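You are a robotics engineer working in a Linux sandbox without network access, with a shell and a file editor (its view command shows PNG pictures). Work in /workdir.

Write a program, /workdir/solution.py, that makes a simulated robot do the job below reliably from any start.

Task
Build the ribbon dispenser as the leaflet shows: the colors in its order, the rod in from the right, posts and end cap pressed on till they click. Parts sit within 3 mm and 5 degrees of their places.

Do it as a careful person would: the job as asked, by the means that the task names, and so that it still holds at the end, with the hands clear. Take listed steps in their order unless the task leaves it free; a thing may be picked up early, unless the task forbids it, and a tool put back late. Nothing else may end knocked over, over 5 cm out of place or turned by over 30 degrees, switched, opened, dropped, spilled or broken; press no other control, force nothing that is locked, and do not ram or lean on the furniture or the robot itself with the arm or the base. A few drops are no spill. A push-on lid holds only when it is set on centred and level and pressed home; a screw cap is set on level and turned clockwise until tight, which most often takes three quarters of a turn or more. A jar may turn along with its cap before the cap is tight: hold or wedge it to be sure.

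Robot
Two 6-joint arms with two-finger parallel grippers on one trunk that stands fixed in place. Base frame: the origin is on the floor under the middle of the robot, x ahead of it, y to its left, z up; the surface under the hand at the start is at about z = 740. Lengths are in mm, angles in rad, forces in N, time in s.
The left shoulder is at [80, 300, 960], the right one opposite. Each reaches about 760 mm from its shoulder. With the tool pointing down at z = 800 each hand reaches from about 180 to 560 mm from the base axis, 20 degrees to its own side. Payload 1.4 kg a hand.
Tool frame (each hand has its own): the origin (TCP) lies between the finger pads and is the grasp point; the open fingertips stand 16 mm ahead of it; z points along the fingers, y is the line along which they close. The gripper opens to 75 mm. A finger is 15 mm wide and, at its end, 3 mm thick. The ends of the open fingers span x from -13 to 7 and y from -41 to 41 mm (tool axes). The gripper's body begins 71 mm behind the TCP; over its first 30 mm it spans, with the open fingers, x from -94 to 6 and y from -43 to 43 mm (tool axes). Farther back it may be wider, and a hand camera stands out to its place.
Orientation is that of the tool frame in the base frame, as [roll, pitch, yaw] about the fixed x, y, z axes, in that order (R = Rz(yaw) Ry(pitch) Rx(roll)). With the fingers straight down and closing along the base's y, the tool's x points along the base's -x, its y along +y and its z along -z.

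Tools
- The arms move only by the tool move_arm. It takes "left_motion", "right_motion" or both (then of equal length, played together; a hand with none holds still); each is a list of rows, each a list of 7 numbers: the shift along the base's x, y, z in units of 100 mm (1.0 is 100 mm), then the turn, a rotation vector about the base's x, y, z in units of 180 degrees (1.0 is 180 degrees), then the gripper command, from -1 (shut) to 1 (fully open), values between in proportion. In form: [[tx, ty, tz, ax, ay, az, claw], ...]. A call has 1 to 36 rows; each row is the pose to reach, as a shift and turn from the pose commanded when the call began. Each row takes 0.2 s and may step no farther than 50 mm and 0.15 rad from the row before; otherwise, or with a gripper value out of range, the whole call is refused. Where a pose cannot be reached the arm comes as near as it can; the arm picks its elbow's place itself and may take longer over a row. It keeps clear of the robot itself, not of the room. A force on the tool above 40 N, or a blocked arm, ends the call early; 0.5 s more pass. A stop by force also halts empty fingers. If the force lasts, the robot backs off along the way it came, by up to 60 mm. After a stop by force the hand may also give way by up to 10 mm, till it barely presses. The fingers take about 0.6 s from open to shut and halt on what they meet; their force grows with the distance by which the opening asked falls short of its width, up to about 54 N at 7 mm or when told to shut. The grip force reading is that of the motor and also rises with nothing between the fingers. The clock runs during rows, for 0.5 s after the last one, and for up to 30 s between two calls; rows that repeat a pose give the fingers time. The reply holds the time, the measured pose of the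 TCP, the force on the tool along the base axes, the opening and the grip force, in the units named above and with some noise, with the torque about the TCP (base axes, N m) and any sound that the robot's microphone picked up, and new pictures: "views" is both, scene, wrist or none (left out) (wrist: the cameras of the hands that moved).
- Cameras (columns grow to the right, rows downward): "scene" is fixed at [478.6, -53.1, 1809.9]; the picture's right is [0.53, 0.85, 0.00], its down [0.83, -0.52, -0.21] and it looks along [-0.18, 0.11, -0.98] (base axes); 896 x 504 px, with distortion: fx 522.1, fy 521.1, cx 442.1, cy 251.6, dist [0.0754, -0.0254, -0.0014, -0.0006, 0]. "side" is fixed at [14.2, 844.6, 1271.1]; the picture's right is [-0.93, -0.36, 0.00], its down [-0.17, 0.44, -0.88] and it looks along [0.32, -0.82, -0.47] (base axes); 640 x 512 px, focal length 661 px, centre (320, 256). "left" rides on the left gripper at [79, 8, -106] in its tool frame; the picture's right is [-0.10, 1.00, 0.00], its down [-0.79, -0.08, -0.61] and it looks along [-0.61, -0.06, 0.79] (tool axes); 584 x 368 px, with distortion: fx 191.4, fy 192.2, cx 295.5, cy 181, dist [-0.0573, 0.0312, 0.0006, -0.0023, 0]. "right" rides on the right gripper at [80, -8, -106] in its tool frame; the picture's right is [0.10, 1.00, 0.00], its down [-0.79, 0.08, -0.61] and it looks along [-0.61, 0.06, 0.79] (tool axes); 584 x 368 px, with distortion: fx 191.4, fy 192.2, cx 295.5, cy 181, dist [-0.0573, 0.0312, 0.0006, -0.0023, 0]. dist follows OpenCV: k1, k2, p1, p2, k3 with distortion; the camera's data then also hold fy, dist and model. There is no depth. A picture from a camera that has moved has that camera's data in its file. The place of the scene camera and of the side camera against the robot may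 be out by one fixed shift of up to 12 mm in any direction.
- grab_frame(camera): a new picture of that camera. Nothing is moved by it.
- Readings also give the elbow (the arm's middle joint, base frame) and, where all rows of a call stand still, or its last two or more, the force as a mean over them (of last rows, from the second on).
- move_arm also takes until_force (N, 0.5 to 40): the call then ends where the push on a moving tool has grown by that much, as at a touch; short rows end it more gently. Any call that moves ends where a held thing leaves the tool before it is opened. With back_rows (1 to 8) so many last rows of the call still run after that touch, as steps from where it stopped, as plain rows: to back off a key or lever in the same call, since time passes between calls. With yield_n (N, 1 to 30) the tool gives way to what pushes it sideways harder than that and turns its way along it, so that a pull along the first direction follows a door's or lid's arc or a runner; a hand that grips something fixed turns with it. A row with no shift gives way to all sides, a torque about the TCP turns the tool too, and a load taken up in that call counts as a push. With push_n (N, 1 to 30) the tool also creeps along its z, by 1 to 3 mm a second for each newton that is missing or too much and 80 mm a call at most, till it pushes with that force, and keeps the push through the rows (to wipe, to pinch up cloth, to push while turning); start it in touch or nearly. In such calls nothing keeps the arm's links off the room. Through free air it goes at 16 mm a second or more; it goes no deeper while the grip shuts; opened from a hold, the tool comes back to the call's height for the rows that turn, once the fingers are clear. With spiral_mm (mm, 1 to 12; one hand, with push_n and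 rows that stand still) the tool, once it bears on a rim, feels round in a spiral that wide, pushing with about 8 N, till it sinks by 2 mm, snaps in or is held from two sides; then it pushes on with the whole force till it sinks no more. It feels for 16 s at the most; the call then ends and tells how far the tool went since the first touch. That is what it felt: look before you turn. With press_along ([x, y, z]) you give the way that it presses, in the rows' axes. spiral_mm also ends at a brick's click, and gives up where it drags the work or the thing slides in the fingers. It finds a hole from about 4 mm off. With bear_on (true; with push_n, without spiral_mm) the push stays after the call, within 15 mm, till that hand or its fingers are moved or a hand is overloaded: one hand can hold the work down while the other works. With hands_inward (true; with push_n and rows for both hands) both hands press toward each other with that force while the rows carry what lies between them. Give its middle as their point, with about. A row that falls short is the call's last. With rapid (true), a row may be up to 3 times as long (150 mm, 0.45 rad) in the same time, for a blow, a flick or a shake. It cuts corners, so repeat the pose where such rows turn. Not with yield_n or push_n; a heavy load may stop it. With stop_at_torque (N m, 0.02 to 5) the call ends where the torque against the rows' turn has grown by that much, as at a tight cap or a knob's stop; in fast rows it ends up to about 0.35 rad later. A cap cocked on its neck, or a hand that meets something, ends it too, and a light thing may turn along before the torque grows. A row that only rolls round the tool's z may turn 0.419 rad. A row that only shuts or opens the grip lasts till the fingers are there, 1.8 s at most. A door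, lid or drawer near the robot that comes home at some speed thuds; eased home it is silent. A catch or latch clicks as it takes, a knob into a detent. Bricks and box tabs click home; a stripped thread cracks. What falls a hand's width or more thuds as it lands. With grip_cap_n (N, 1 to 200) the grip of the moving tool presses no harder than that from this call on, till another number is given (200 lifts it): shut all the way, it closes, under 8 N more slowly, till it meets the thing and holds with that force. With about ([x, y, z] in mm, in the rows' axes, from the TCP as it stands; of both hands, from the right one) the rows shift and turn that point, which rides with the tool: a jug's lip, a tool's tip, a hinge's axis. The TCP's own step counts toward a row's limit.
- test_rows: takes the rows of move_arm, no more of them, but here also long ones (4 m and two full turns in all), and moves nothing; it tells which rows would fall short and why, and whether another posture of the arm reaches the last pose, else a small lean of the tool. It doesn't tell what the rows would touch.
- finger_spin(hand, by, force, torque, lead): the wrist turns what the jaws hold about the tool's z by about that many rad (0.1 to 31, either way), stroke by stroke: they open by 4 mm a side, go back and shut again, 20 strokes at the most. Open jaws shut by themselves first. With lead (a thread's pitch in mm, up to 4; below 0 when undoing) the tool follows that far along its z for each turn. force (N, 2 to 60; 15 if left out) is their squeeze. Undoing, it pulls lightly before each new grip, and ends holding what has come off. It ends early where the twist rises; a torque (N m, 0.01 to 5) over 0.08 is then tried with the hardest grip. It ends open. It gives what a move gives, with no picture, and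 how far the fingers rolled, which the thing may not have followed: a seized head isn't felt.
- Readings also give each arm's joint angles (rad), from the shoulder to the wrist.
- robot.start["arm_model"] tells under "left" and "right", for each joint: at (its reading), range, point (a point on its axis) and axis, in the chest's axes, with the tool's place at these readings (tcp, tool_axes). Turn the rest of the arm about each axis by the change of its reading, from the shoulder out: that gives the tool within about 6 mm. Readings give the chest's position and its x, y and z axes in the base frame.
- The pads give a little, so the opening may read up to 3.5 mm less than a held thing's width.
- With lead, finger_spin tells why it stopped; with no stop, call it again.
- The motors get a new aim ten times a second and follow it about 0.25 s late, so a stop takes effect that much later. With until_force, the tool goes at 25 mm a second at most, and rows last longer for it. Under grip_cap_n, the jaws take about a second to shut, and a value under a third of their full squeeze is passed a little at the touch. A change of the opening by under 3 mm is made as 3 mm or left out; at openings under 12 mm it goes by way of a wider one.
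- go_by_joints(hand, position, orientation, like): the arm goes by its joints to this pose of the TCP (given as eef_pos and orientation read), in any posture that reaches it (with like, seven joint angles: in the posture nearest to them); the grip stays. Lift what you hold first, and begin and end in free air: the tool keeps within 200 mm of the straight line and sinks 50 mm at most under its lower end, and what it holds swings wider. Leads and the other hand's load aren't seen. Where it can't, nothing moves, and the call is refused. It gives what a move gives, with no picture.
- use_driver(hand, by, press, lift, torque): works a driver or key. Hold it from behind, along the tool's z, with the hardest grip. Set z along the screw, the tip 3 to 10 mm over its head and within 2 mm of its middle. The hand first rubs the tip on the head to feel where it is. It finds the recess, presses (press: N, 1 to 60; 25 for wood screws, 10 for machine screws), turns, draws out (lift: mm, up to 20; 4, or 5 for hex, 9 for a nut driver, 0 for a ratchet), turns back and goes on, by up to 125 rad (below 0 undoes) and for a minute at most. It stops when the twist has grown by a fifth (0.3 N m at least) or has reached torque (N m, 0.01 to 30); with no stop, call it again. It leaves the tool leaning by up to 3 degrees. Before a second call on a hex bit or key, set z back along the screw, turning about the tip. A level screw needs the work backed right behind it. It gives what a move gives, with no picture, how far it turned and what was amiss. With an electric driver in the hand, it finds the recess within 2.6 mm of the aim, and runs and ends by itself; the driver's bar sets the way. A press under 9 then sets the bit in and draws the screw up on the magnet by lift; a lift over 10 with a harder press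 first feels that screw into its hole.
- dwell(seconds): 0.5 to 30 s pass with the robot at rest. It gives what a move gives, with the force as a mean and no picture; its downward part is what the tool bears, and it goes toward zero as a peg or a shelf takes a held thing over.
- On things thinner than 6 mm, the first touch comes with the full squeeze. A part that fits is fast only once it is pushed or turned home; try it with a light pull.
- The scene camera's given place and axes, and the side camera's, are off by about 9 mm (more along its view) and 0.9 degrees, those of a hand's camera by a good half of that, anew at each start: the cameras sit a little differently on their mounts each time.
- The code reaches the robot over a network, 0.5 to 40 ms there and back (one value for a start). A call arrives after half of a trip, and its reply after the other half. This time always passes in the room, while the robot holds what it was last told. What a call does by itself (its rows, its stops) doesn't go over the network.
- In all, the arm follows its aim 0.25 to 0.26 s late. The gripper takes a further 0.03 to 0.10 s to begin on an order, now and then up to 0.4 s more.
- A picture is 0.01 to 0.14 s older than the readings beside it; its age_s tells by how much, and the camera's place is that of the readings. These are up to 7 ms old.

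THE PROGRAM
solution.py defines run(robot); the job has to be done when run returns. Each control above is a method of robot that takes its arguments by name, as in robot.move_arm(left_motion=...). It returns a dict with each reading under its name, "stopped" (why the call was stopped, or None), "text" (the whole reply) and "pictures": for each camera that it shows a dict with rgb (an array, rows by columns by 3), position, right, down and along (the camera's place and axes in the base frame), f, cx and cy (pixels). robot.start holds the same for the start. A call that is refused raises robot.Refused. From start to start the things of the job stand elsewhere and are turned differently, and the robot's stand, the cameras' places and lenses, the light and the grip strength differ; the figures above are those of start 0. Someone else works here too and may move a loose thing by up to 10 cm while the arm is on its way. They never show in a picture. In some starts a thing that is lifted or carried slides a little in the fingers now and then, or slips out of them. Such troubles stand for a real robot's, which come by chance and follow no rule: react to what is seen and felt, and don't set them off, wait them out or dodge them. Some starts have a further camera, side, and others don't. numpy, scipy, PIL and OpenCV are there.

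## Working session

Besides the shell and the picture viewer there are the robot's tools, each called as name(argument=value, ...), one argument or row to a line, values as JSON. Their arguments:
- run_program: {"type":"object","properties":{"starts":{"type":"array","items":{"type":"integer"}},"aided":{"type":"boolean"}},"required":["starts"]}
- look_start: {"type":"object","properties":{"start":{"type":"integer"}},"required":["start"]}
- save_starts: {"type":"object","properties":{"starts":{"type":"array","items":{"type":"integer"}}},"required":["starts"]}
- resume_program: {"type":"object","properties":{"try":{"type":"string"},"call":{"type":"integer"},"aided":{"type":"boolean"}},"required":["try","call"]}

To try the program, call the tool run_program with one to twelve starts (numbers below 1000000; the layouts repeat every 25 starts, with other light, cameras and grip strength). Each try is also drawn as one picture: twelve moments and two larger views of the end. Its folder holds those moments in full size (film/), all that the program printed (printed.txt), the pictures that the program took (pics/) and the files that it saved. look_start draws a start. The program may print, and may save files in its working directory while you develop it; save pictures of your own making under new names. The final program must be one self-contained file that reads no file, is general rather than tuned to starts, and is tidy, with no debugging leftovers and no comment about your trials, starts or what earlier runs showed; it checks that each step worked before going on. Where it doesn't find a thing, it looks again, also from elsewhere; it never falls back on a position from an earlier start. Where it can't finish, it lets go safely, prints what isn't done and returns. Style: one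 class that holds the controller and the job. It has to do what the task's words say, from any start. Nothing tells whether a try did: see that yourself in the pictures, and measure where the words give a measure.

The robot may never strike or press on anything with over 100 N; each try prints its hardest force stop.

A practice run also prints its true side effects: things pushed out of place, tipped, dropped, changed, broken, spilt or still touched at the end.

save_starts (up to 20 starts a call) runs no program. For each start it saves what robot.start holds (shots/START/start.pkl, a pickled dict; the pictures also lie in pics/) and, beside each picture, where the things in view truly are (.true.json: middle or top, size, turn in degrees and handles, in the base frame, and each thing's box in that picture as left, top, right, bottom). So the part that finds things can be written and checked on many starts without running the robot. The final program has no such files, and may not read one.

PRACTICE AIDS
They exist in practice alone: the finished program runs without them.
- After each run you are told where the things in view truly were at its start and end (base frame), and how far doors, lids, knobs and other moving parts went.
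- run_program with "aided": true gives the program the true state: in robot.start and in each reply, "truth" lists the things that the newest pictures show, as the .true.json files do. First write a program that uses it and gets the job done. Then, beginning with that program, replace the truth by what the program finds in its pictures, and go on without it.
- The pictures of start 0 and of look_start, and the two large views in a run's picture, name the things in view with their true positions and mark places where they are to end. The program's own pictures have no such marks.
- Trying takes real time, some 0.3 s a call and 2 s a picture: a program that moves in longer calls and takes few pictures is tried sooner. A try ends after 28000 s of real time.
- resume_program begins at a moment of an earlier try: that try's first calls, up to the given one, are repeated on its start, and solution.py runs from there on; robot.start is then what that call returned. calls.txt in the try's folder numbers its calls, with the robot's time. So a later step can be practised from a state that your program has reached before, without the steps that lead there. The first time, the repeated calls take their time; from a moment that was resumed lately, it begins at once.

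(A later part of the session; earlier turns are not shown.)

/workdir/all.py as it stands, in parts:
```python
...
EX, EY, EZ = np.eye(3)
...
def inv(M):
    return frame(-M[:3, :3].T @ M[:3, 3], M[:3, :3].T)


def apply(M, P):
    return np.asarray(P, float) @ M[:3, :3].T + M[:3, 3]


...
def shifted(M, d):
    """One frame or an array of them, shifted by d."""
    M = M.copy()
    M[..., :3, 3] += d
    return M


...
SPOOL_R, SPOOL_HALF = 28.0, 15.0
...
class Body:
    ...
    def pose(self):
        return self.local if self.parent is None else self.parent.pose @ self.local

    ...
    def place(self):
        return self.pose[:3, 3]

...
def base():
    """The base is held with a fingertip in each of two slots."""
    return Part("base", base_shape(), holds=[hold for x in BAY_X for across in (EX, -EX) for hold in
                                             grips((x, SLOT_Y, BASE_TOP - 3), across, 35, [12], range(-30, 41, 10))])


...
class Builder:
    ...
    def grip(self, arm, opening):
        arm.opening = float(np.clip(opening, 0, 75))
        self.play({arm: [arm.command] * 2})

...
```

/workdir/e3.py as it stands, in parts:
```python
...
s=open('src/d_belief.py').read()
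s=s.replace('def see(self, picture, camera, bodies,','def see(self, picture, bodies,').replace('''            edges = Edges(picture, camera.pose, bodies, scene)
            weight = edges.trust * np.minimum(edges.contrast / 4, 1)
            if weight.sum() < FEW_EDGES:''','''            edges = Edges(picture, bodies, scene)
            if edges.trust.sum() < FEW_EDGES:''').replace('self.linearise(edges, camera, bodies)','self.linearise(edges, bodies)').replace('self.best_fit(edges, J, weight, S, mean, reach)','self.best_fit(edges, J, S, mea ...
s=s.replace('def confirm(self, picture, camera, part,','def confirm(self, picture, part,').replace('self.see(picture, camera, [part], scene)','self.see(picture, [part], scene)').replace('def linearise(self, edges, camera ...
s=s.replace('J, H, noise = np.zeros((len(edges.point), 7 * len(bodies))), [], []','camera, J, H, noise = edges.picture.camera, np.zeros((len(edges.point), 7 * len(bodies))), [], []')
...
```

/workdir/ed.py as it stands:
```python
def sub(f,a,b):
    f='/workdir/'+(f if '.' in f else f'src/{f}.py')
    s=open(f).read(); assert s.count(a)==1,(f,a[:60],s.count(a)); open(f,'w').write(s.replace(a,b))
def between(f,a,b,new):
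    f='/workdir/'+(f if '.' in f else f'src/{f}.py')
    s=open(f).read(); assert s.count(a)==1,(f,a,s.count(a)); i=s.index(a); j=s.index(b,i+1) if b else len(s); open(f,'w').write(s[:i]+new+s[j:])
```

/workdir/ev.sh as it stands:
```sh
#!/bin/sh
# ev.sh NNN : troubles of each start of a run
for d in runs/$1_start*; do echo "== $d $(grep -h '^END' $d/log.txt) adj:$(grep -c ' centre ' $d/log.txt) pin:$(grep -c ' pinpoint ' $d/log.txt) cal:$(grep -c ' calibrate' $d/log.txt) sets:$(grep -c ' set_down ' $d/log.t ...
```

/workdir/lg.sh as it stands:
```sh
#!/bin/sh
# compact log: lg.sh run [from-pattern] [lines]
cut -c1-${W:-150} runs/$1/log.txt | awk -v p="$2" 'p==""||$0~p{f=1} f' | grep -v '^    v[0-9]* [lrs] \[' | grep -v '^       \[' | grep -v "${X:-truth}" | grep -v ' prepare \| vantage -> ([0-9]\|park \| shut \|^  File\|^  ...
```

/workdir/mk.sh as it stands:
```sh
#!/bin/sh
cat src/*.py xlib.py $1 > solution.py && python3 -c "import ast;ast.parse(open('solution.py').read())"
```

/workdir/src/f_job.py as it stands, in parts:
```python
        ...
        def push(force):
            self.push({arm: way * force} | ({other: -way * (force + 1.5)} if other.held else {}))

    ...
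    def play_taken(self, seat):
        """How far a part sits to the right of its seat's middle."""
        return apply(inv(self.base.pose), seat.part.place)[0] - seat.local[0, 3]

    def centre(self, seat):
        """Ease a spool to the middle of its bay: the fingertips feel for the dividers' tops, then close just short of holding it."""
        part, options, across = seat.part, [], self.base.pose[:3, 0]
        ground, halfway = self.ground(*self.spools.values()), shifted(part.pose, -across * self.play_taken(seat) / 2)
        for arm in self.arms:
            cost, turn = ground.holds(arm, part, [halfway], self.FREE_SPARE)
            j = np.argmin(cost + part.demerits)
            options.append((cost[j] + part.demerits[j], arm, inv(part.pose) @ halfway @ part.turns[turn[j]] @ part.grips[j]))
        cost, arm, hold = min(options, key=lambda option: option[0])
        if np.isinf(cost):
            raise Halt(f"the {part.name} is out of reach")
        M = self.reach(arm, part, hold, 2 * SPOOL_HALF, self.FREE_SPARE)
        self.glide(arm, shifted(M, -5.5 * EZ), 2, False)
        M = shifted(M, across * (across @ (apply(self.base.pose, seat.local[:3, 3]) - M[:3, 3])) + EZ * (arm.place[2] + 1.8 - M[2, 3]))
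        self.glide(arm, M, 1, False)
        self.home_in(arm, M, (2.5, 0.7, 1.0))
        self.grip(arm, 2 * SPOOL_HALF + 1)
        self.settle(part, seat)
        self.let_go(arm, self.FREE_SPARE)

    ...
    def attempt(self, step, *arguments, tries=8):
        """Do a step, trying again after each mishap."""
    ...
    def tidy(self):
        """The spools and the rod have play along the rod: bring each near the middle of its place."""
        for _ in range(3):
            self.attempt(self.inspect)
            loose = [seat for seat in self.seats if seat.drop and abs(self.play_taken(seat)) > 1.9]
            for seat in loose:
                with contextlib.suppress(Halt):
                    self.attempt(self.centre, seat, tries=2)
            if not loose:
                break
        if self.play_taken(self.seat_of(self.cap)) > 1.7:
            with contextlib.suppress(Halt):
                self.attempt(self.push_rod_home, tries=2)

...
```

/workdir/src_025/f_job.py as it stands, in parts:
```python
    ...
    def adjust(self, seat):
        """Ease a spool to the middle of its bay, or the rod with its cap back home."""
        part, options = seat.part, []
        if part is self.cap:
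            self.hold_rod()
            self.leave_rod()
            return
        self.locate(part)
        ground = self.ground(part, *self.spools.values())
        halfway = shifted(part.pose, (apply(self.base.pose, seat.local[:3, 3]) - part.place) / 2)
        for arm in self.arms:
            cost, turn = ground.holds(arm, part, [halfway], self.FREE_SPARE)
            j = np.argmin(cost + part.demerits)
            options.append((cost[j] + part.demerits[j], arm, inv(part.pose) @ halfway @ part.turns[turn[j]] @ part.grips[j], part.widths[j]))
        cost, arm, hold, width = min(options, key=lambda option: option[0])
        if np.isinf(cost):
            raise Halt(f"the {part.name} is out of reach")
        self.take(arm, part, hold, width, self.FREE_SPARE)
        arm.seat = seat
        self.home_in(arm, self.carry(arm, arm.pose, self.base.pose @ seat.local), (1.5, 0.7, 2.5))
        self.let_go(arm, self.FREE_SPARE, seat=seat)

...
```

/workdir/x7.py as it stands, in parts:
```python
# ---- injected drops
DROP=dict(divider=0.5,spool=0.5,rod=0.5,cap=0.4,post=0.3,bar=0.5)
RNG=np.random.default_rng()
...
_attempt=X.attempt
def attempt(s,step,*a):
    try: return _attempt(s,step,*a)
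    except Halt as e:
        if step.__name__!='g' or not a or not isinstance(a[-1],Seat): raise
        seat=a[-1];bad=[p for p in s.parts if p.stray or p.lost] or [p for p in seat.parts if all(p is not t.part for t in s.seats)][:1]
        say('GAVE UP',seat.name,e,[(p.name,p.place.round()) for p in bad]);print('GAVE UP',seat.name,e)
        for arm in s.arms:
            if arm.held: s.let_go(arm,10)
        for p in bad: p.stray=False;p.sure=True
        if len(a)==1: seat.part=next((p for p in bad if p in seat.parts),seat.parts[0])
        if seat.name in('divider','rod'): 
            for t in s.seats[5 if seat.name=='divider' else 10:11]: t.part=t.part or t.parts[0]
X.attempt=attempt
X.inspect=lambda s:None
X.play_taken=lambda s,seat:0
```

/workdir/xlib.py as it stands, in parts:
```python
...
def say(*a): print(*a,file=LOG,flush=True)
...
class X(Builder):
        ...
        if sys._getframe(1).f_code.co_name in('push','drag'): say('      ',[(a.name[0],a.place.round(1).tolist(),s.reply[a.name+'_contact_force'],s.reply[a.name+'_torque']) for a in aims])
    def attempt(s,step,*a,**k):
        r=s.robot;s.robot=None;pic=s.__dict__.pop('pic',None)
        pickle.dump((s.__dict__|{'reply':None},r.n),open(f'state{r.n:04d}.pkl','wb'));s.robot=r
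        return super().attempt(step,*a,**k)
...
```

View /workdir/runs/028_start21/v087.jpg

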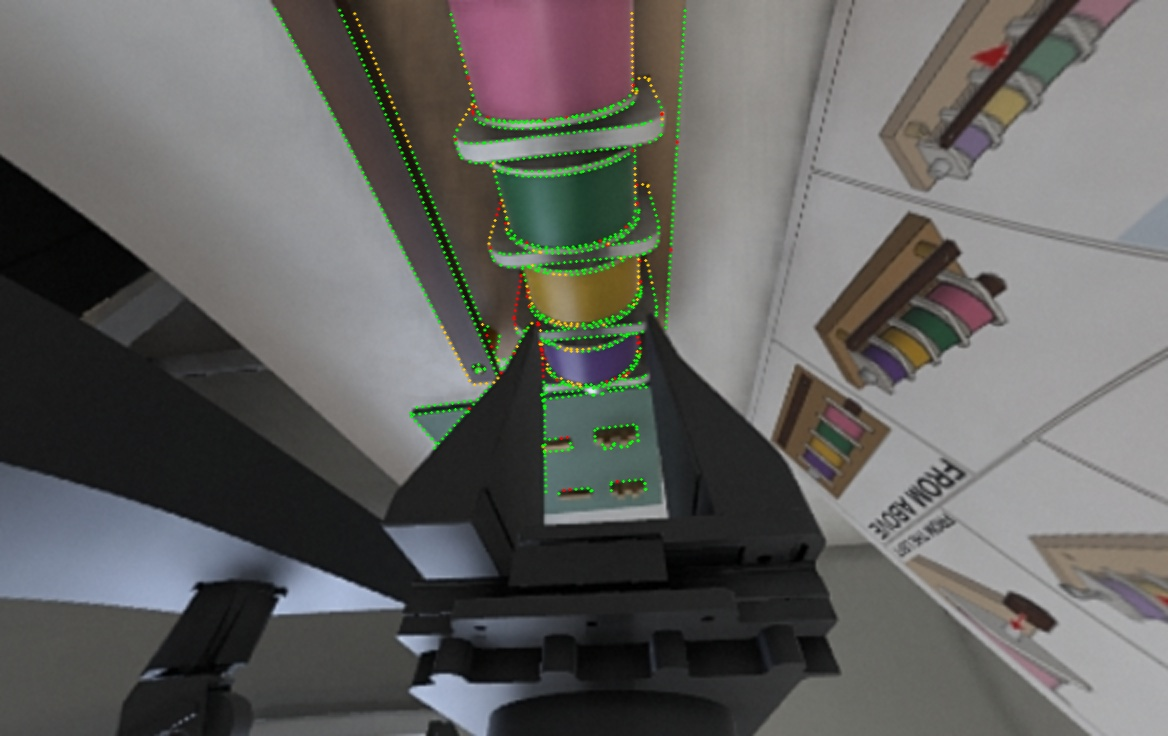

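```bash
cd /workdir && cat > e1.py <<'E'
from ed import *
sub('f_job','''            j = np.argmin(cost + part.demerits)
            options.append((cost[j] + part.demerits[j], arm, inv(part.pose)''','''            cost[part.widths != width] = np.inf
            j = cost.argmin()
            options.append((cost[j], arm, inv(part.pose)''')
sub('f_job','part, options, across = seat.part, [], self.base.pose[:3, 0]','part, width, across, options = seat.part, 2 * SPOOL_HALF, self.base.pose[:3, 0], []')
sub('f_job','hold, 2 * SPOOL_HALF, self.FREE_SPARE)','hold, width, self.FREE_SPARE)')
sub('f_job','self.grip(arm, 2 * SPOOL_HALF + 1)','self.grip(arm, width + 1)')
E
python3 e1.py && cat > x9.py <<'E'

# ---- centre every spool once
_tidy=X.tidy
def tidy(s):
    s.attempt(s.inspect)
    for seat in s.seats:
        if seat.drop:
            say('before',seat.name,round(s.play_taken(seat),1))
            with contextlib.suppress(Halt): s.attempt(s.centre,seat,tries=2)
    s.attempt(s.inspect)
X.tidy=tidy
E
./mk.sh x9.py && echo built
```

```text
built
```

resume_program(
  try="027_start21",
  call=366,
  aided=true,
)

```text
start 21: the program ran to its end; ended at 782 s after 55 calls; force stops 0; side effects: none; picture: runs/029_start21/film.png
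truly, at the start (base frame, mm): dispenser base middle [399.0, -51.0, 758.0], turned -99.0 degrees; white divider middle [267.0, 356.0, 779.0], turned -91.0 degrees; white divider middle [266.0, 310.0, 779.0], turned -91.0 degrees; white divider middle [265.0, 264.0, 779.0], turned -91.0 degrees; white divider middle [264.0, 218.0, 779.0], turned -91.0 degrees; white divider middle [263.0, 172.0, 779.0], turned -91.0 degrees; pink ribbon spool middle [380.0, 230.0, 776.0], turned -1.0 degrees; green ribbon spool middle [379.0, 166.0, 776.0], turned -1.0 degrees; yellow ribbon spool middle [383.0, 358.0, 776.0], turned -1.0 degrees; purple ribbon spool middle [381.0, 294.0, 776.0], turned -1.0 degrees; spool rod middle [428.0, -318.0, 764.0], turned -177.0 degrees; dark guide bar middle [363.0, -321.0, 760.0], turned -87.0 degrees; rod end cap middle [292.0, -400.0, 759.0], turned 3.0 degrees; brass guide post middle [249.0, -243.0, 756.0], turned -162.0 degrees; brass guide post middle [302.0, -284.0, 756.0], turned -27.0 degrees; spool board middle [320.0, 263.0, 750.0], turned -91.0 degrees
truly, at the end (base frame, mm): dispenser base middle [398.0, -11.0, 758.0], turned -91.0 degrees; white divider middle [417.0, -95.0, 785.0], turned -91.0 degrees; white divider middle [418.0, -54.0, 785.0], turned -91.0 degrees; white divider middle [418.0, -12.0, 785.0], turned -91.0 degrees; white divider middle [419.0, 31.0, 785.0], turned -91.0 degrees; white divider middle [419.0, 72.0, 785.0], turned -91.0 degrees; pink ribbon spool middle [419.0, 49.0, 794.0], turned -1.0 degrees; green ribbon spool middle [419.0, 10.0, 794.0], turned -1.0 degrees; yellow ribbon spool middle [419.0, -32.0, 794.0], turned -1.0 degrees; purple ribbon spool middle [418.0, -74.0, 794.0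], turned -1.0 degrees; spool rod middle [419.0, -14.0, 794.0], turned 179.0 degrees; dark guide bar middle [350.0, -10.0, 791.0], turned 89.0 degrees; rod end cap middle [420.0, 87.0, 794.0], turned 0.0 degrees; brass guide post middle [349.0, -94.0, 781.0], turned -64.0 degrees; brass guide post middle [352.0, 74.0, 781.0], turned -20.0 degrees; rod board middle [357.0, -321.0, 752.0], turned -87.0 degrees
The dispenser is built.
```

```bash
cd /workdir && d=$(ls -d runs/*_start21 | tail -1); grep -v "misfit [dbpre][iaon][vrsd]\|vantage\| park \|^    v" $d/log.txt | cut -c1-130 | awk '!s[$0]++' | head -50
```

```text
resumed /workdir/runs/027_start21/state0366.pkl
366 680s build
366 680s inspect
        truth rod board [357, -321, 752] -87.0 0
before pink spool 2.4
372 701s centre pink spool
        truth pink ribbon spool [419, 50, 794] -9.0 92
    centre 30.6 [419.1  50.8 830.1] [0.1, 0.1, -0.1]
before green spool 1.2
383 721s centre green spool
        truth green ribbon spool [419, 10, 794] -1.0 90
        truth spool rod [419, -14, 794] 179.0 90
        truth rod end cap [420, 87, 794] 0.0 90
    centre 30.6 [414.8   9.8 832.1] [-0.6, 0.5, -0.3]
before yellow spool -2.1
398 737s centre yellow spool
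        truth yellow ribbon spool [419, -32, 794] -1.0 90
    centre 30.9 [418.7 -32.7 831.5] [1.5, 0.6, 0.0]
before purple spool -1.3
407 755s centre purple spool
    centre 30.9 [416.5 -75.5 831.1] [-0.1, 0.8, 0.4]
415 766s inspect
    misfit pink spool [ 1.5  0.  -0.3] [-0.   1.   0.4] doubt [0.4 0.2 0.4 0.  0.5 0.4]
    misfit green spool [-0.9  0.4 -0.5] [ 0.   0.2 -0. ] doubt [0.3 0.2 0.3 0.  0.5 0.4]
    misfit yellow spool [ 0.6  0.2 -0. ] [-0.  -1.  -1.1] doubt [0.3 0.2 0.3 0.  0.5 0.4]
    misfit purple spool [-0.2  0.3 -0.1] [-0.   0.1 -0.1] doubt [0.4 0.3 0.4 0.  0.7 0.5]
END 14 91 pictures, cpu 7 odd [44, 7]
```

```bash
cd /workdir && cat > e1.py <<'E'
from ed import *
sub('f_job','''        M = shifted(M, across * (across @ (apply(self.base.pose, seat.local[:3, 3]) - M[:3, 3])) + EZ * (arm.place[2] + 1.8 - M[2, 3]))
''','''        aside = across @ (M[:3, 3] - apply(self.base.pose, seat.local[:3, 3])) + 0.2 * self.play_taken(seat)
        M = shifted(M, EZ * (arm.place[2] + 1.8 - M[2, 3]) - aside * across)
''')
sub('f_job','abs(self.play_taken(seat)) > 1.9]','abs(self.play_taken(seat)) > 1.75]')
sub('x7.py','def attempt(s,step,*a):\n    try: return _attempt(s,step,*a)','def attempt(s,step,*a,**k):\n    try: return _attempt(s,step,*a,**k)')
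sub('x7.py','X.inspect=lambda s:None\nX.play_taken=lambda s,seat:0','X.tidy=lambda s:None')
sub('x7.py','DROP=dict(divider=0.5,spool=0.5,rod=0.5,cap=0.4,post=0.3,bar=0.5)','DROP=dict(divider=0.25,spool=0.35,rod=0.5,cap=0.4,post=0.25,bar=0.5)')
E
python3 e1.py && ./mk.sh x7.py && echo built; grep -h -A14 "held thing left" runs/027_start16/log.txt | cut -c1-150 | head -24
```

```text
built
   ! 68 stopped in row 3 (left hand): the held thing left the tool; the commanded pose is now the measured one
HALT stopped in row 3 (left hand): the held thing left the tool; the commanded pose is now the measured one
71 128s fit divider
  vantage -> (5.2 <322 51 884|yaw 11 lean 12 side 3>) 0.3s
  vantage -> (6.2 <377 -26 915|yaw 57 lean 15 side 3>) 0.2s
    v15 l [] spoo9 base9 rod 9 gree7 pink8 purp8 yell7 divi8 divi8 divi8 divi7 rod9 bar9 
    v15 find1 divider True [386.7  38.5 805.4] z [0.0, 0.0, 1.0] x [-0.0, 1.0, -0.0] 1.5s [45, 43, 0] []
73 131s pinpoint divider
  vantage -> (2.0 <399 67 869|yaw 29 lean 5 side -5>) 0.2s
  vantage -> (2.6 <388 35 869|yaw -29 lean 17 side 7>) 0.1s
    v16 l [] spoo9 base9 rod 10 gree8 pink8 purp8 yell7 divi9 divi9 divi8 divi7 
  vantage -> (3.8 <380 81 850|yaw -92 lean 27 side 0>) 0.1s
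  vantage -> (3.2 <416 -4 857|yaw 105 lean 24 side -1>) 0.1s
75 135s park left
    v17 r [] base8 spoo7 gree8 pink8 purp5 divi8 divi5 divi4 divi8 
  vantage -> (3.5 <442 76 863|yaw -100 lean 24 side 1>) 0.2s
```

run_program(
  starts=[24,23,3,18],
  aided=true,
)

```text
start 24: the program ran to its end; ended at 684 s after 309 calls; force stops 0; side effects: none; picture: runs/030_start24/film.png
truly, at the start (base frame, mm): dispenser base middle [482.0, 9.0, 758.0], turned -83.0 degrees; white divider middle [385.0, 421.0, 779.0], turned -84.0 degrees; white divider middle [390.0, 375.0, 779.0], turned -84.0 degrees; white divider middle [394.0, 329.0, 779.0], turned -84.0 degrees; white divider middle [399.0, 283.0, 779.0], turned -84.0 degrees; white divider middle [404.0, 238.0, 779.0], turned -84.0 degrees; pink ribbon spool middle [513.0, 309.0, 776.0], turned 6.0 degrees; green ribbon spool middle [519.0, 245.0, 776.0], turned 6.0 degrees; yellow ribbon spool middle [500.0, 436.0, 776.0], turned 6.0 degrees; purple ribbon spool middle [506.0, 373.0, 776.0], turned 6.0 degrees; spool rod middle [574.0, -282.0, 764.0], turned -180.0 degrees; dark guide bar middle [509.0, -281.0, 760.0], turned -90.0 degrees; rod end cap middle [433.0, -357.0, 759.0], turned 0.0 degrees; brass guide post middle [395.0, -197.0, 756.0], turned 140.0 degrees; brass guide post middle [415.0, -300.0, 756.0], turned 2.0 degrees; spool board middle [449.0, 335.0, 750.0], turned -84.0 degrees
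truly, at the end (base frame, mm): dispenser base middle [391.0, 10.0, 758.0], turned -93.0 degrees; white divider middle [407.0, -75.0, 785.0], turned -93.0 degrees; white divider middle [512.0, -18.0, 743.0], turned 87.0 degrees; white divider middle [610.0, 135.0, 743.0], turned 72.0 degrees; white divider middle [414.0, 51.0, 785.0], turned -93.0 degrees; white divider middle [416.0, 93.0, 785.0], turned -93.0 degrees; pink ribbon spool middle [513.0, 309.0, 776.0], turned 6.0 degrees; green ribbon spool middle [519.0, 245.0, 776.0], turned 6.0 degrees; yellow ribbon spool middle [500.0, 436.0, 776.0], turned 6.0 degrees; purple ribbon spool middle [506.0, 373.0, 776.0], turned 6.0 degrees; spool rod middle [574.0, -282.0, 764.0], turned -180.0 degrees; dark guide bar middle [343.0, 13.0, 791.0], turned -93.0 degrees; rod end cap middle [433.0, -357.0, 759.0], turned 0.0 degrees; brass guide post middle [348.0, 97.0, 781.0], turned 23.0 degrees; brass guide post middle [339.0, -71.0, 781.0], turned 96.0 degrees; rod board middle [503.0, -281.0, 752.0], turned -90.0 degrees
GAVE UP divider no hand can take the divider
GAVE UP divider no hand can take the divider
Not done: divider, divider, pink spool, green spool, yellow spool, purple spool, rod, end cap

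start 23: the program ran to its end; ended at 1368 s after 592 calls; force stops 0; side effects: none; picture: runs/030_start23/film.png
truly, at the start (base frame, mm): dispenser base middle [401.0, 89.0, 758.0], turned -100.0 degrees; white divider middle [235.0, 471.0, 779.0], turned -79.0 degrees; white divider middle [243.0, 426.0, 779.0], turned -79.0 degrees; white divider middle [252.0, 380.0, 779.0], turned -79.0 degrees; white divider middle [261.0, 335.0, 779.0], turned -79.0 degrees; white divider middle [269.0, 290.0, 779.0], turned -79.0 degrees; pink ribbon spool middle [372.0, 371.0, 776.0], turned 11.0 degrees; green ribbon spool middle [384.0, 308.0, 776.0], turned 11.0 degrees; yellow ribbon spool middle [348.0, 496.0, 776.0], turned 11.0 degrees; purple ribbon spool middle [360.0, 433.0, 776.0], turned 11.0 degrees; spool rod middle [434.0, -232.0, 764.0], turned -156.0 degrees; dark guide bar middle [374.0, -257.0, 760.0], turned -66.0 degrees; rod end cap middle [334.0, -356.0, 759.0], turned 24.0 degrees; brass guide post middle [241.0, -189.0, 756.0], turned -20.0 degrees; brass guide post middle [240.0, -244.0, 756.0], turned 167.0 degrees; rod board middle [369.0, -259.0, 752.0], turned -66.0 degrees
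truly, at the end (base frame, mm): dispenser base middle [387.0, 38.0, 758.0], turned -93.0 degrees; white divider middle [485.0, 241.0, 743.0], turned 97.0 degrees; white divider middle [405.0, -5.0, 785.0], turned -93.0 degrees; white divider middle [407.0, 37.0, 785.0], turned -93.0 degrees; white divider middle [410.0, 79.0, 785.0], turned -93.0 degrees; white divider middle [411.0, 119.0, 785.0], turned -93.0 degrees; pink ribbon spool middle [372.0, 370.0, 776.0], turned 11.0 degrees; green ribbon spool middle [384.0, 308.0, 776.0], turned 11.0 degrees; yellow ribbon spool middle [348.0, 496.0, 776.0], turned 11.0 degrees; purple ribbon spool middle [360.0, 433.0, 776.0], turned 11.0 degrees; spool rod middle [434.0, -232.0, 764.0], turned -156.0 degrees; dark guide bar middle [339.0, 41.0, 791.0], turned 87.0 degrees; rod end cap middle [334.0, -356.0, 759.0], turned 24.0 degrees; brass guide post middle [344.0, 125.0, 781.0], turned 3.0 degrees; brass guide post middle [335.0, -43.0, 781.0], turned 128.0 degrees; spool board middle [306.0, 390.0, 750.0], turned -79.0 degrees
GAVE UP divider the divider is not where it was
Not done: divider, pink spool, green spool, yellow spool, purple spool, rod, end cap

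start 3: the program ran to its end; ended at 1260 s after 561 calls; force stops 0; side effects: none; picture: runs/030_start3/film.png
truly, at the start (base frame, mm): dispenser base middle [348.0, -13.0, 758.0], turned -165.0 degrees; white divider middle [258.0, 431.0, 779.0], turned -89.0 degrees; white divider middle [259.0, 385.0, 779.0], turned -89.0 degrees; white divider middle [260.0, 339.0, 779.0], turned -89.0 degrees; white divider middle [261.0, 293.0, 779.0], turned -89.0 degrees; white divider middle [263.0, 247.0, 779.0], turned -89.0 degrees; pink ribbon spool middle [377.0, 310.0, 776.0], turned 1.0 degrees; green ribbon spool middle [379.0, 246.0, 776.0], turned 1.0 degrees; yellow ribbon spool middle [374.0, 438.0, 776.0], turned 1.0 degrees; purple ribbon spool middle [375.0, 374.0, 776.0], turned 1.0 degrees; spool rod middle [433.0, -279.0, 764.0], turned -179.0 degrees; dark guide bar middle [367.0, -279.0, 760.0], turned -89.0 degrees; rod end cap middle [293.0, -355.0, 759.0], turned 1.0 degrees; brass guide post middle [267.0, -227.0, 756.0], turned -12.0 degrees; brass guide post middle [289.0, -250.0, 756.0], turned 37.0 degrees; spool board middle [315.0, 340.0, 750.0], turned -89.0 degrees
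truly, at the end (base frame, mm): dispenser base middle [401.0, 5.0, 758.0], turned -90.0 degrees; white divider middle [421.0, -80.0, 785.0], turned -90.0 degrees; white divider middle [421.0, -38.0, 785.0], turned -90.0 degrees; white divider middle [407.0, 147.0, 743.0], turned -92.0 degrees; white divider middle [421.0, 4.0, 785.0], turned 90.0 degrees; white divider middle [422.0, 89.0, 785.0], turned -90.0 degrees; pink ribbon spool middle [377.0, 310.0, 776.0], turned 1.0 degrees; green ribbon spool middle [379.0, 246.0, 776.0], turned 1.0 degrees; yellow ribbon spool middle [374.0, 438.0, 776.0], turned 1.0 degrees; purple ribbon spool middle [375.0, 374.0, 776.0], turned 1.0 degrees; spool rod middle [433.0, -279.0, 764.0], turned -179.0 degrees; dark guide bar middle [353.0, 4.0, 791.0], turned -90.0 degrees; rod end cap middle [293.0, -355.0, 759.0], turned 1.0 degrees; brass guide post middle [354.0, 89.0, 781.0], turned -78.0 degrees; brass guide post middle [353.0, -79.0, 781.0], turned -5.0 degrees; rod board middle [362.0, -279.0, 752.0], turned -89.0 degrees
GAVE UP divider the divider is not where it was
Not done: divider, pink spool, green spool, yellow spool, purple spool, rod, end cap

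start 18: the program ran to its end; ended at 644 s after 317 calls; force stops 0; side effects: none; picture: runs/030_start18/film.png
truly, at the start (base frame, mm): dispenser base middle [470.0, 27.0, 758.0], turned -127.0 degrees; white divider middle [348.0, 429.0, 779.0], turned -91.0 degrees; white divider middle [347.0, 383.0, 779.0], turned -91.0 degrees; white divider middle [346.0, 337.0, 779.0], turned -91.0 degrees; white divider middle [345.0, 291.0, 779.0], turned -91.0 degrees; white divider middle [345.0, 245.0, 779.0], turned -91.0 degrees; pink ribbon spool middle [462.0, 303.0, 776.0], turned -1.0 degrees; green ribbon spool middle [460.0, 239.0, 776.0], turned -1.0 degrees; yellow ribbon spool middle [464.0, 431.0, 776.0], turned -1.0 degrees; purple ribbon spool middle [463.0, 367.0, 776.0], turned -1.0 degrees; spool rod middle [517.0, -287.0, 764.0], turned -169.0 degrees; dark guide bar middle [452.0, -298.0, 760.0], turned -79.0 degrees; rod end cap middle [392.0, -386.0, 759.0], turned 11.0 degrees; brass guide post middle [356.0, -252.0, 756.0], turned -33.0 degrees; brass guide post middle [370.0, -316.0, 756.0], turned -11.0 degrees; rod board middle [447.0, -299.0, 752.0], turned -79.0 degrees
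truly, at the end (base frame, mm): dispenser base middle [405.0, 12.0, 758.0], turned -89.0 degrees; white divider middle [427.0, -72.0, 785.0], turned -89.0 degrees; white divider middle [425.0, 12.0, 785.0], turned -89.0 degrees; white divider middle [424.0, 54.0, 785.0], turned -89.0 degrees; white divider middle [621.0, 358.0, 743.0], turned 93.0 degrees; white divider middle [423.0, 96.0, 785.0], turned -89.0 degrees; pink ribbon spool middle [462.0, 302.0, 776.0], turned -1.0 degrees; green ribbon spool middle [463.0, 238.0, 776.0], turned 179.0 degrees; yellow ribbon spool middle [464.0, 431.0, 776.0], turned -1.0 degrees; purple ribbon spool middle [463.0, 367.0, 776.0], turned -1.0 degrees; spool rod middle [517.0, -287.0, 764.0], turned -169.0 degrees; dark guide bar middle [357.0, 11.0, 791.0], turned 91.0 degrees; rod end cap middle [392.0, -386.0, 759.0], turned 11.0 degrees; brass guide post middle [355.0, 95.0, 781.0], turned 172.0 degrees; brass guide post middle [359.0, -73.0, 781.0], turned -176.0 degrees; rod board middle [447.0, -299.0, 752.0], turned -79.0 degrees
GAVE UP divider no hand can take the divider
Not done: divider, pink spool, green spool, yellow spool, purple spool, rod, end cap
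```

```bash
cd /workdir && ./ev.sh 030 30
```

```text
== runs/030_start18 END 14 82 pictures, cpu 113 odd [8, 12] adj:0 pin:6 cal:1 sets:5
   ! 54 stopped in row 8 (left hand): the held thing left the tool; the commanded pose is now the measured one
HALT stopped in row 8 (left hand): the held thing left the tool; the commanded pose is now the measured one
HALT no hand can take the divider
GAVE UP divider no hand can take the divider [('divider', array([621., 358., 742.]))]
INJECTED at [343. 439. 838.] row 3 width 0.0
HALT injected drop
INJECTED at [ 381. -211.  782.] row 5 width 0.0
INJECTED at [ 380. -144.  776.] row 10 width 0.0
INJECTED at [373. -27. 852.] row 35 width 0.0
== runs/030_start23 END 14 194 pictures, cpu 293 odd [18, 25] adj:0 pin:17 cal:1 sets:12
   ! 51 heard: thud | stopped in row 14 (left hand): the held thing left the tool; the commanded pose is now the measured one
HALT stopped in row 14 (left hand): the held thing left the tool; the commanded pose is now the measured one
HALT the divider is not where it was
HALT the divider is nowhere to be seen
HALT the fingers did not close on the divider
HALT the divider jams short of its seat
INJECTED at [242. 430. 831.] row 3 width 0.0
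HALT injected drop
INJECTED at [430.  13. 896.] row 19 width 0.0
GAVE UP divider the divider is not where it was [('divider', array([486., 240., 743.]))]
INJECTED at [255.  42. 782.] row 23 width 0.0
== runs/030_start24 END 14 78 pictures, cpu 132 odd [12, 14] adj:0 pin:7 cal:1 sets:4
INJECTED at [426.  36. 890.] row 10 width 0.0
HALT injected drop
HALT no hand can take the divider
GAVE UP divider no hand can take the divider [('divider', array([610., 136., 742.]))]
INJECTED at [416. -39. 873.] row 16 width 0.0
HALT the fingers did not close on the divider
GAVE UP divider no hand can take the divider [('divider', array([513., -17., 742.]))]
INJECTED at [ 392. -196.  777.] row 2 width 0.0
   ! 203 stopped in row 6 (right hand): the held thing left the tool; the commanded pose is now the measured one
HALT stopped in row 6 (right hand): the held thing left the tool; the commanded pose is now the measured one
INJECTED at [ 414. -302.  785.] row 2 width 0.0
   ! 252 right hand out of reach, approached as far as the arm can: row 8 (row 8: joint 4 at its end (1 is at the shoulder); short
== runs/030_start3 END 14 151 pictures, cpu 204 odd [16, 10] adj:0 pin:13 cal:1 sets:16
INJECTED at [419.  71. 880.] row 14 width 0.0
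HALT injected drop
HALT the divider is not where it was
GAVE UP divider the divider is not where it was [('divider', array([264.,  30., 771.]))]
   ! 342 heard: thud
INJECTED at [420. 139. 894.] row 12 width 0.0
HALT the post has slid in the fingers
```

```bash
cd /workdir
X=zzz W=165 ./lg.sh 030_start18 "fit divider" 34; echo; X=zzz W=165 ./lg.sh 030_start24 "INJECTED" 40
```

```text
33 66s fit divider
  plan -> (left <0 0 21|90 0 0> 6 <422 95 806|1 0 0> None) 0.0s
33 66s take left divider <0 0 21|90 0 0> 6 16
41 84s insert left divider <422 95 806|1 0 0>
      off 33.8 [-0.9  0.7  0. ]
      off 16.2 [-0.5  0.5  0. ]
      off 5.6 [-0.5  0.2  0. ]
      off -0.3 [-0.3  0.2  0. ]
    misfit divider [ 0.2  0.  -0. ] [-0.  -0.   0.2]
48 91s fit divider
  plan -> (left <0 0 21|90 0 0> 6 <424 53 806|1 0 0> None) 0.1s
48 91s take left divider <0 0 21|90 0 0> 6 16
   ! 54 stopped in row 8 (left hand): the held thing left the tool
HALT stopped in row 8 (left hand): the held thing left the tool
57 105s fit divider
    v13 find1 divider True [372.9 213.1 763.1] z [-0.06, -1.0, -0.01] x [0.01, 0.01, -1.0] 1.2s [171, 169, 159] []
59 108s pinpoint divider
    v16 find3 divider True [374.1 215.  755. ] z [-0.04, -0.92, -0.39] x [0.01, 0.39, -0.92] 4.9s [973, 970, 969] [12, 90]
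  plan -> (left <-14 0 -21|180 -105 0> 70 None None) 1.1s
65 120s take left divider <-14 0 -21|180 -105 0> 70
71 136s put_aleft True
71 136s set_down left <610 340 779|-85 0 24> <617 358 762|94 75 -24> True
76 149s pinpoint divider
  vantage -> (inf None) 0.0s
  vantage -> (inf None) 0.1s
    v21 find3 divider True [620.5 358.  742.5] z [-0.02, 1.0, -0.0] x [-0.0, -0.0, -1.0] 3.9s [54, 53, 45] [12, 90]
HALT no hand can take the divider
83 161s fit divider
83 161s take left divider <0 0 21|90 0 0> 6 16
90 180s insert left divider <424 53 806|1 0 0>
      off 36.9 [2.7 0.2 0. ]
      off 15.4 [-0.1 -0.8  0. ]
      off 11.2 [-1.8  1.   0. ]
      off 14.5 [-1.2  0.2  0. ]

INJECTED at [426.  36. 890.] row 10 width 0.0
HALT injected drop
73 117s fit divider
    v17 find1 divider False [428.9  40.9 865.8] z [0.01, -0.0, 1.0] x [-0.0, -1.0, -0.0] 0.9s [0] []
    v18 find1 divider False [428.9  40.9 865.8] z [0.01, -0.0, 1.0] x [-0.0, -1.0, -0.0] 1.4s [0] []
    v19 find1 divider False [428.9  40.9 865.8] z [0.01, -0.0, 1.0] x [-0.0, -1.0, -0.0] 1.2s [0] []
    v20 find1 divider True [527.5  75.6 743. ] z [-0.04, -1.0, 0.0] x [-0.01, -0.0, -1.0] 1.3s [21, 9, 0] []
81 142s pinpoint divider
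    v23 find3 divider True [527.9  75.9 742.2] z [-0.04, -1.0, -0.0] x [-0.0, 0.0, -1.0] 4.2s [72, 70, 69] [12, 90]
  plan -> (left <-14 0 3|180 -100 0> 70 None None) 1.2s
90 172s take left divider <-14 0 3|180 -100 0> 70
96 192s put_aleft True
96 192s set_down left <603 144 773|-107 0 24> <607 137 760|72 80 -24> True
101 204s pinpoint divider
    v28 find3 divider True [609.8 136.1 742.4] z [0.35, 0.94, 0.0] x [-0.01, 0.0, -1.0] 4.8s [36, 32, 26] [12, 90]
HALT no hand can take the divider
111 235s fit divider
GAVE UP divider no hand can take the divider [('divider', array([610., 136., 742.]))]
  plan -> (left <0 -1 20|90 10 0> 6 <416 -32 805|0 9 0> None) 0.0s
111 235s take left divider <0 -1 20|90 10 0> 6 16
INJECTED at [416. -39. 873.] row 16 width 0.0
121 268s fit divider
    v30 find1 divider True [459.  -22.9 777.6] z [-0.01, -1.0, 0.0] x [-0.01, -0.0, -1.0] 1.5s [75, 0] []
123 271s pinpoint divider
    v33 find3 divider True [456.3 -22.6 771.9] z [-0.01, -1.0, -0.0] x [-0.27, 0.01, -0.96] 4.6s [933, 931, 920] [12, 90]
  plan -> (right <-10 0 14|180 -50 0> 70 <417 -43 799|-90 -50 0> None) 1.1s
132 304s take right divider <-10 0 14|180 -50 0> 70 16
        truth dispenser base [391, 10, 758] -93.0 0
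HALT the fingers did not close on the divider
139 330s fit divider
139 330s pinpoint divider
    v37 find3 divider True [512.5 -17.2 742.3] z [-0.0, -1.0, 0.0] x [-0.01, -0.0, -1.0] 4.2s [49, 48, 9] [12, 90]
148 358s fit divider
GAVE UP divider no hand can take the divider [('divider', array([513., -17., 742.]))]
  plan -> (left <0 -3 20|90 20 0> 6 <413 -74 805|0 19 0> None) 0.0s
148 358s take left divider <0 -3 20|90 20 0> 6 16
156 386s insert left divider <413 -74 805|0 19 0>
      off 39.2 [0.5 9.4 0. ]
      off 19.1 [-3.2  4.2  0. ]
      off 18.3 [-2.6  3.4  0. ]
```

```bash
cd /workdir && ls && wc -l src/*.py && cat mk.sh ev.sh lg.sh && cat x7.py
```

```text
all.py
armfit.py
armfit2.py
ba.py
crop.py
dev.py
devv.py
e1.py
e2.py
e3.py
e4.py
ed.py
ev.sh
explib.py
geofit.py
kin.py
lg.sh
mk.sh
mont.py
off.py
pics
resume.txt
runs
shots
solution.py
src
src_025
src_old
start0
t1.py
t10.py
t11.py
t12.py
t13.py
t14.py
t15.py
t16.py
t17.py
t18.py
t19.py
t2.py
t20.py
t21.py
t22.py
t23.py
t24.py
t25.py
t26.py
t27.py
t28.py
t29.py
t3.py
t30.py
t31.py
t32.py
t33.py
t34.py
t35.py
t36.py
t37.py
t38.py
t39.py
t4.py
t40.py
t5.py
t6.py
t7.py
t8.py
t9.py
tmp
tr.py
x1.py
x2.py
x3.py
x4.py
x5.py
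x6.py
x7.py
x8.py
x9.py
xlib.py
zoom.py
   111 src/a_geo.py
    59 src/b_arm.py
   199 src/b_shapes.py
   214 src/c_view.py
   133 src/c_wfind.py
   137 src/c_wparts.py
   282 src/d_belief.py
   106 src/d_ground.py
   751 src/e_control.py
   278 src/f_job.py
  2270 total
#!/bin/sh
cat src/*.py xlib.py $1 > solution.py && python3 -c "import ast;ast.parse(open('solution.py').read())"
#!/bin/sh
# ev.sh NNN : troubles of each start of a run
for d in runs/$1_start*; do echo "== $d $(grep -h '^END' $d/log.txt) adj:$(grep -c ' centre ' $d/log.txt) pin:$(grep -c ' pinpoint ' $d/log.txt) cal:$(grep -c ' calibrate' $d/log.txt) sets:$(grep -c ' set_down ' $d/log.txt)"; grep -h "HALT\|FAILED\|CRASH\|INJECT\|GAVE\|   !" $d/log.txt | grep -v "heard: snap\|heard: click" | cut -c1-130 | awk '!s[$0]++' | head -${2:-8}; done
#!/bin/sh
# compact log: lg.sh run [from-pattern] [lines]
cut -c1-${W:-150} runs/$1/log.txt | awk -v p="$2" 'p==""||$0~p{f=1} f' | grep -v '^    v[0-9]* [lrs] \[' | grep -v '^       \[' | grep -v "${X:-truth}" | grep -v ' prepare \| vantage -> ([0-9]\|park \| shut \|^  File\|^  *[~^]\|^    return\|^    try\|^    raise\|^$' | sed 's/ doubt.*//; s/ F \[.*//; s/yaw //g; s/lean //g; s/side //g; s/; the commanded pose is now the measured one//' | awk '!s[$0]++' | head -${3:-200}

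# ---- injected drops
DROP=dict(divider=0.25,spool=0.35,rod=0.5,cap=0.4,post=0.25,bar=0.5)
RNG=np.random.default_rng()
_get=Spy.__getattr__
def _getattr(s,name):
    f=_get(s,name)
    if name!='move_arm': return f
    def g(**k):
        job=s.__dict__.pop('armed',None)
        if not job: return f(**k)
        hand,width=job;rows=k[hand+'_motion'];i=int(RNG.integers(min(2,len(rows)-1),len(rows)))
        rows=[list(r) for r in rows[:i+3]];rows+=[list(rows[-1])]*max(0,i+3-len(rows))
        for r in rows[i:]: r[6]=min((width+8)/37.5-1,1)
        f(**{**k,hand+'_motion':rows[:36]});r=f(views='none',**{hand+'_motion':[[0]*6+[-1]]*2})
        say('INJECTED at',np.round(r[hand+'_eef_pos']),'row',i,'width',r[hand+'_grip_width']);return dict(r,stopped='injected drop')
    return g
Spy.__getattr__=_getattr
_follow=X.follow
def follow(s,arm,path,free=True):
    part=arm.held;who=sys._getframe(1).f_code.co_name
    if part and not part.level and not arm.seat and not getattr(part,'tested',0) and (who=='travel' or who=='glide' and RNG.random()<0.15):
        part.tested=1
        if RNG.random()<DROP[part.name.split()[-1]]: s.robot.armed=(arm.name,arm.width);s.victim=part
    _follow(s,arm,path,free)
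X.follow=follow
_attempt=X.attempt
def attempt(s,step,*a,**k):
    try: return _attempt(s,step,*a,**k)
    except Halt as e:
        if step.__name__!='g' or not a or not isinstance(a[-1],Seat): raise
        seat=a[-1];bad=[p for p in s.parts if p.stray or p.lost] or [p for p in seat.parts if all(p is not t.part for t in s.seats)][:1]
        say('GAVE UP',seat.name,e,[(p.name,p.place.round()) for p in bad]);print('GAVE UP',seat.name,e)
        for arm in s.arms:
            if arm.held: s.let_go(arm,10)
        for p in bad: p.stray=False;p.sure=True
        if len(a)==1: seat.part=next((p for p in bad if p in seat.parts),seat.parts[0])
        if seat.name in('divider','rod'): 
            for t in s.seats[5 if seat.name=='divider' else 10:11]: t.part=t.part or t.parts[0]
X.attempt=attempt
X.tidy=lambda s:None
```

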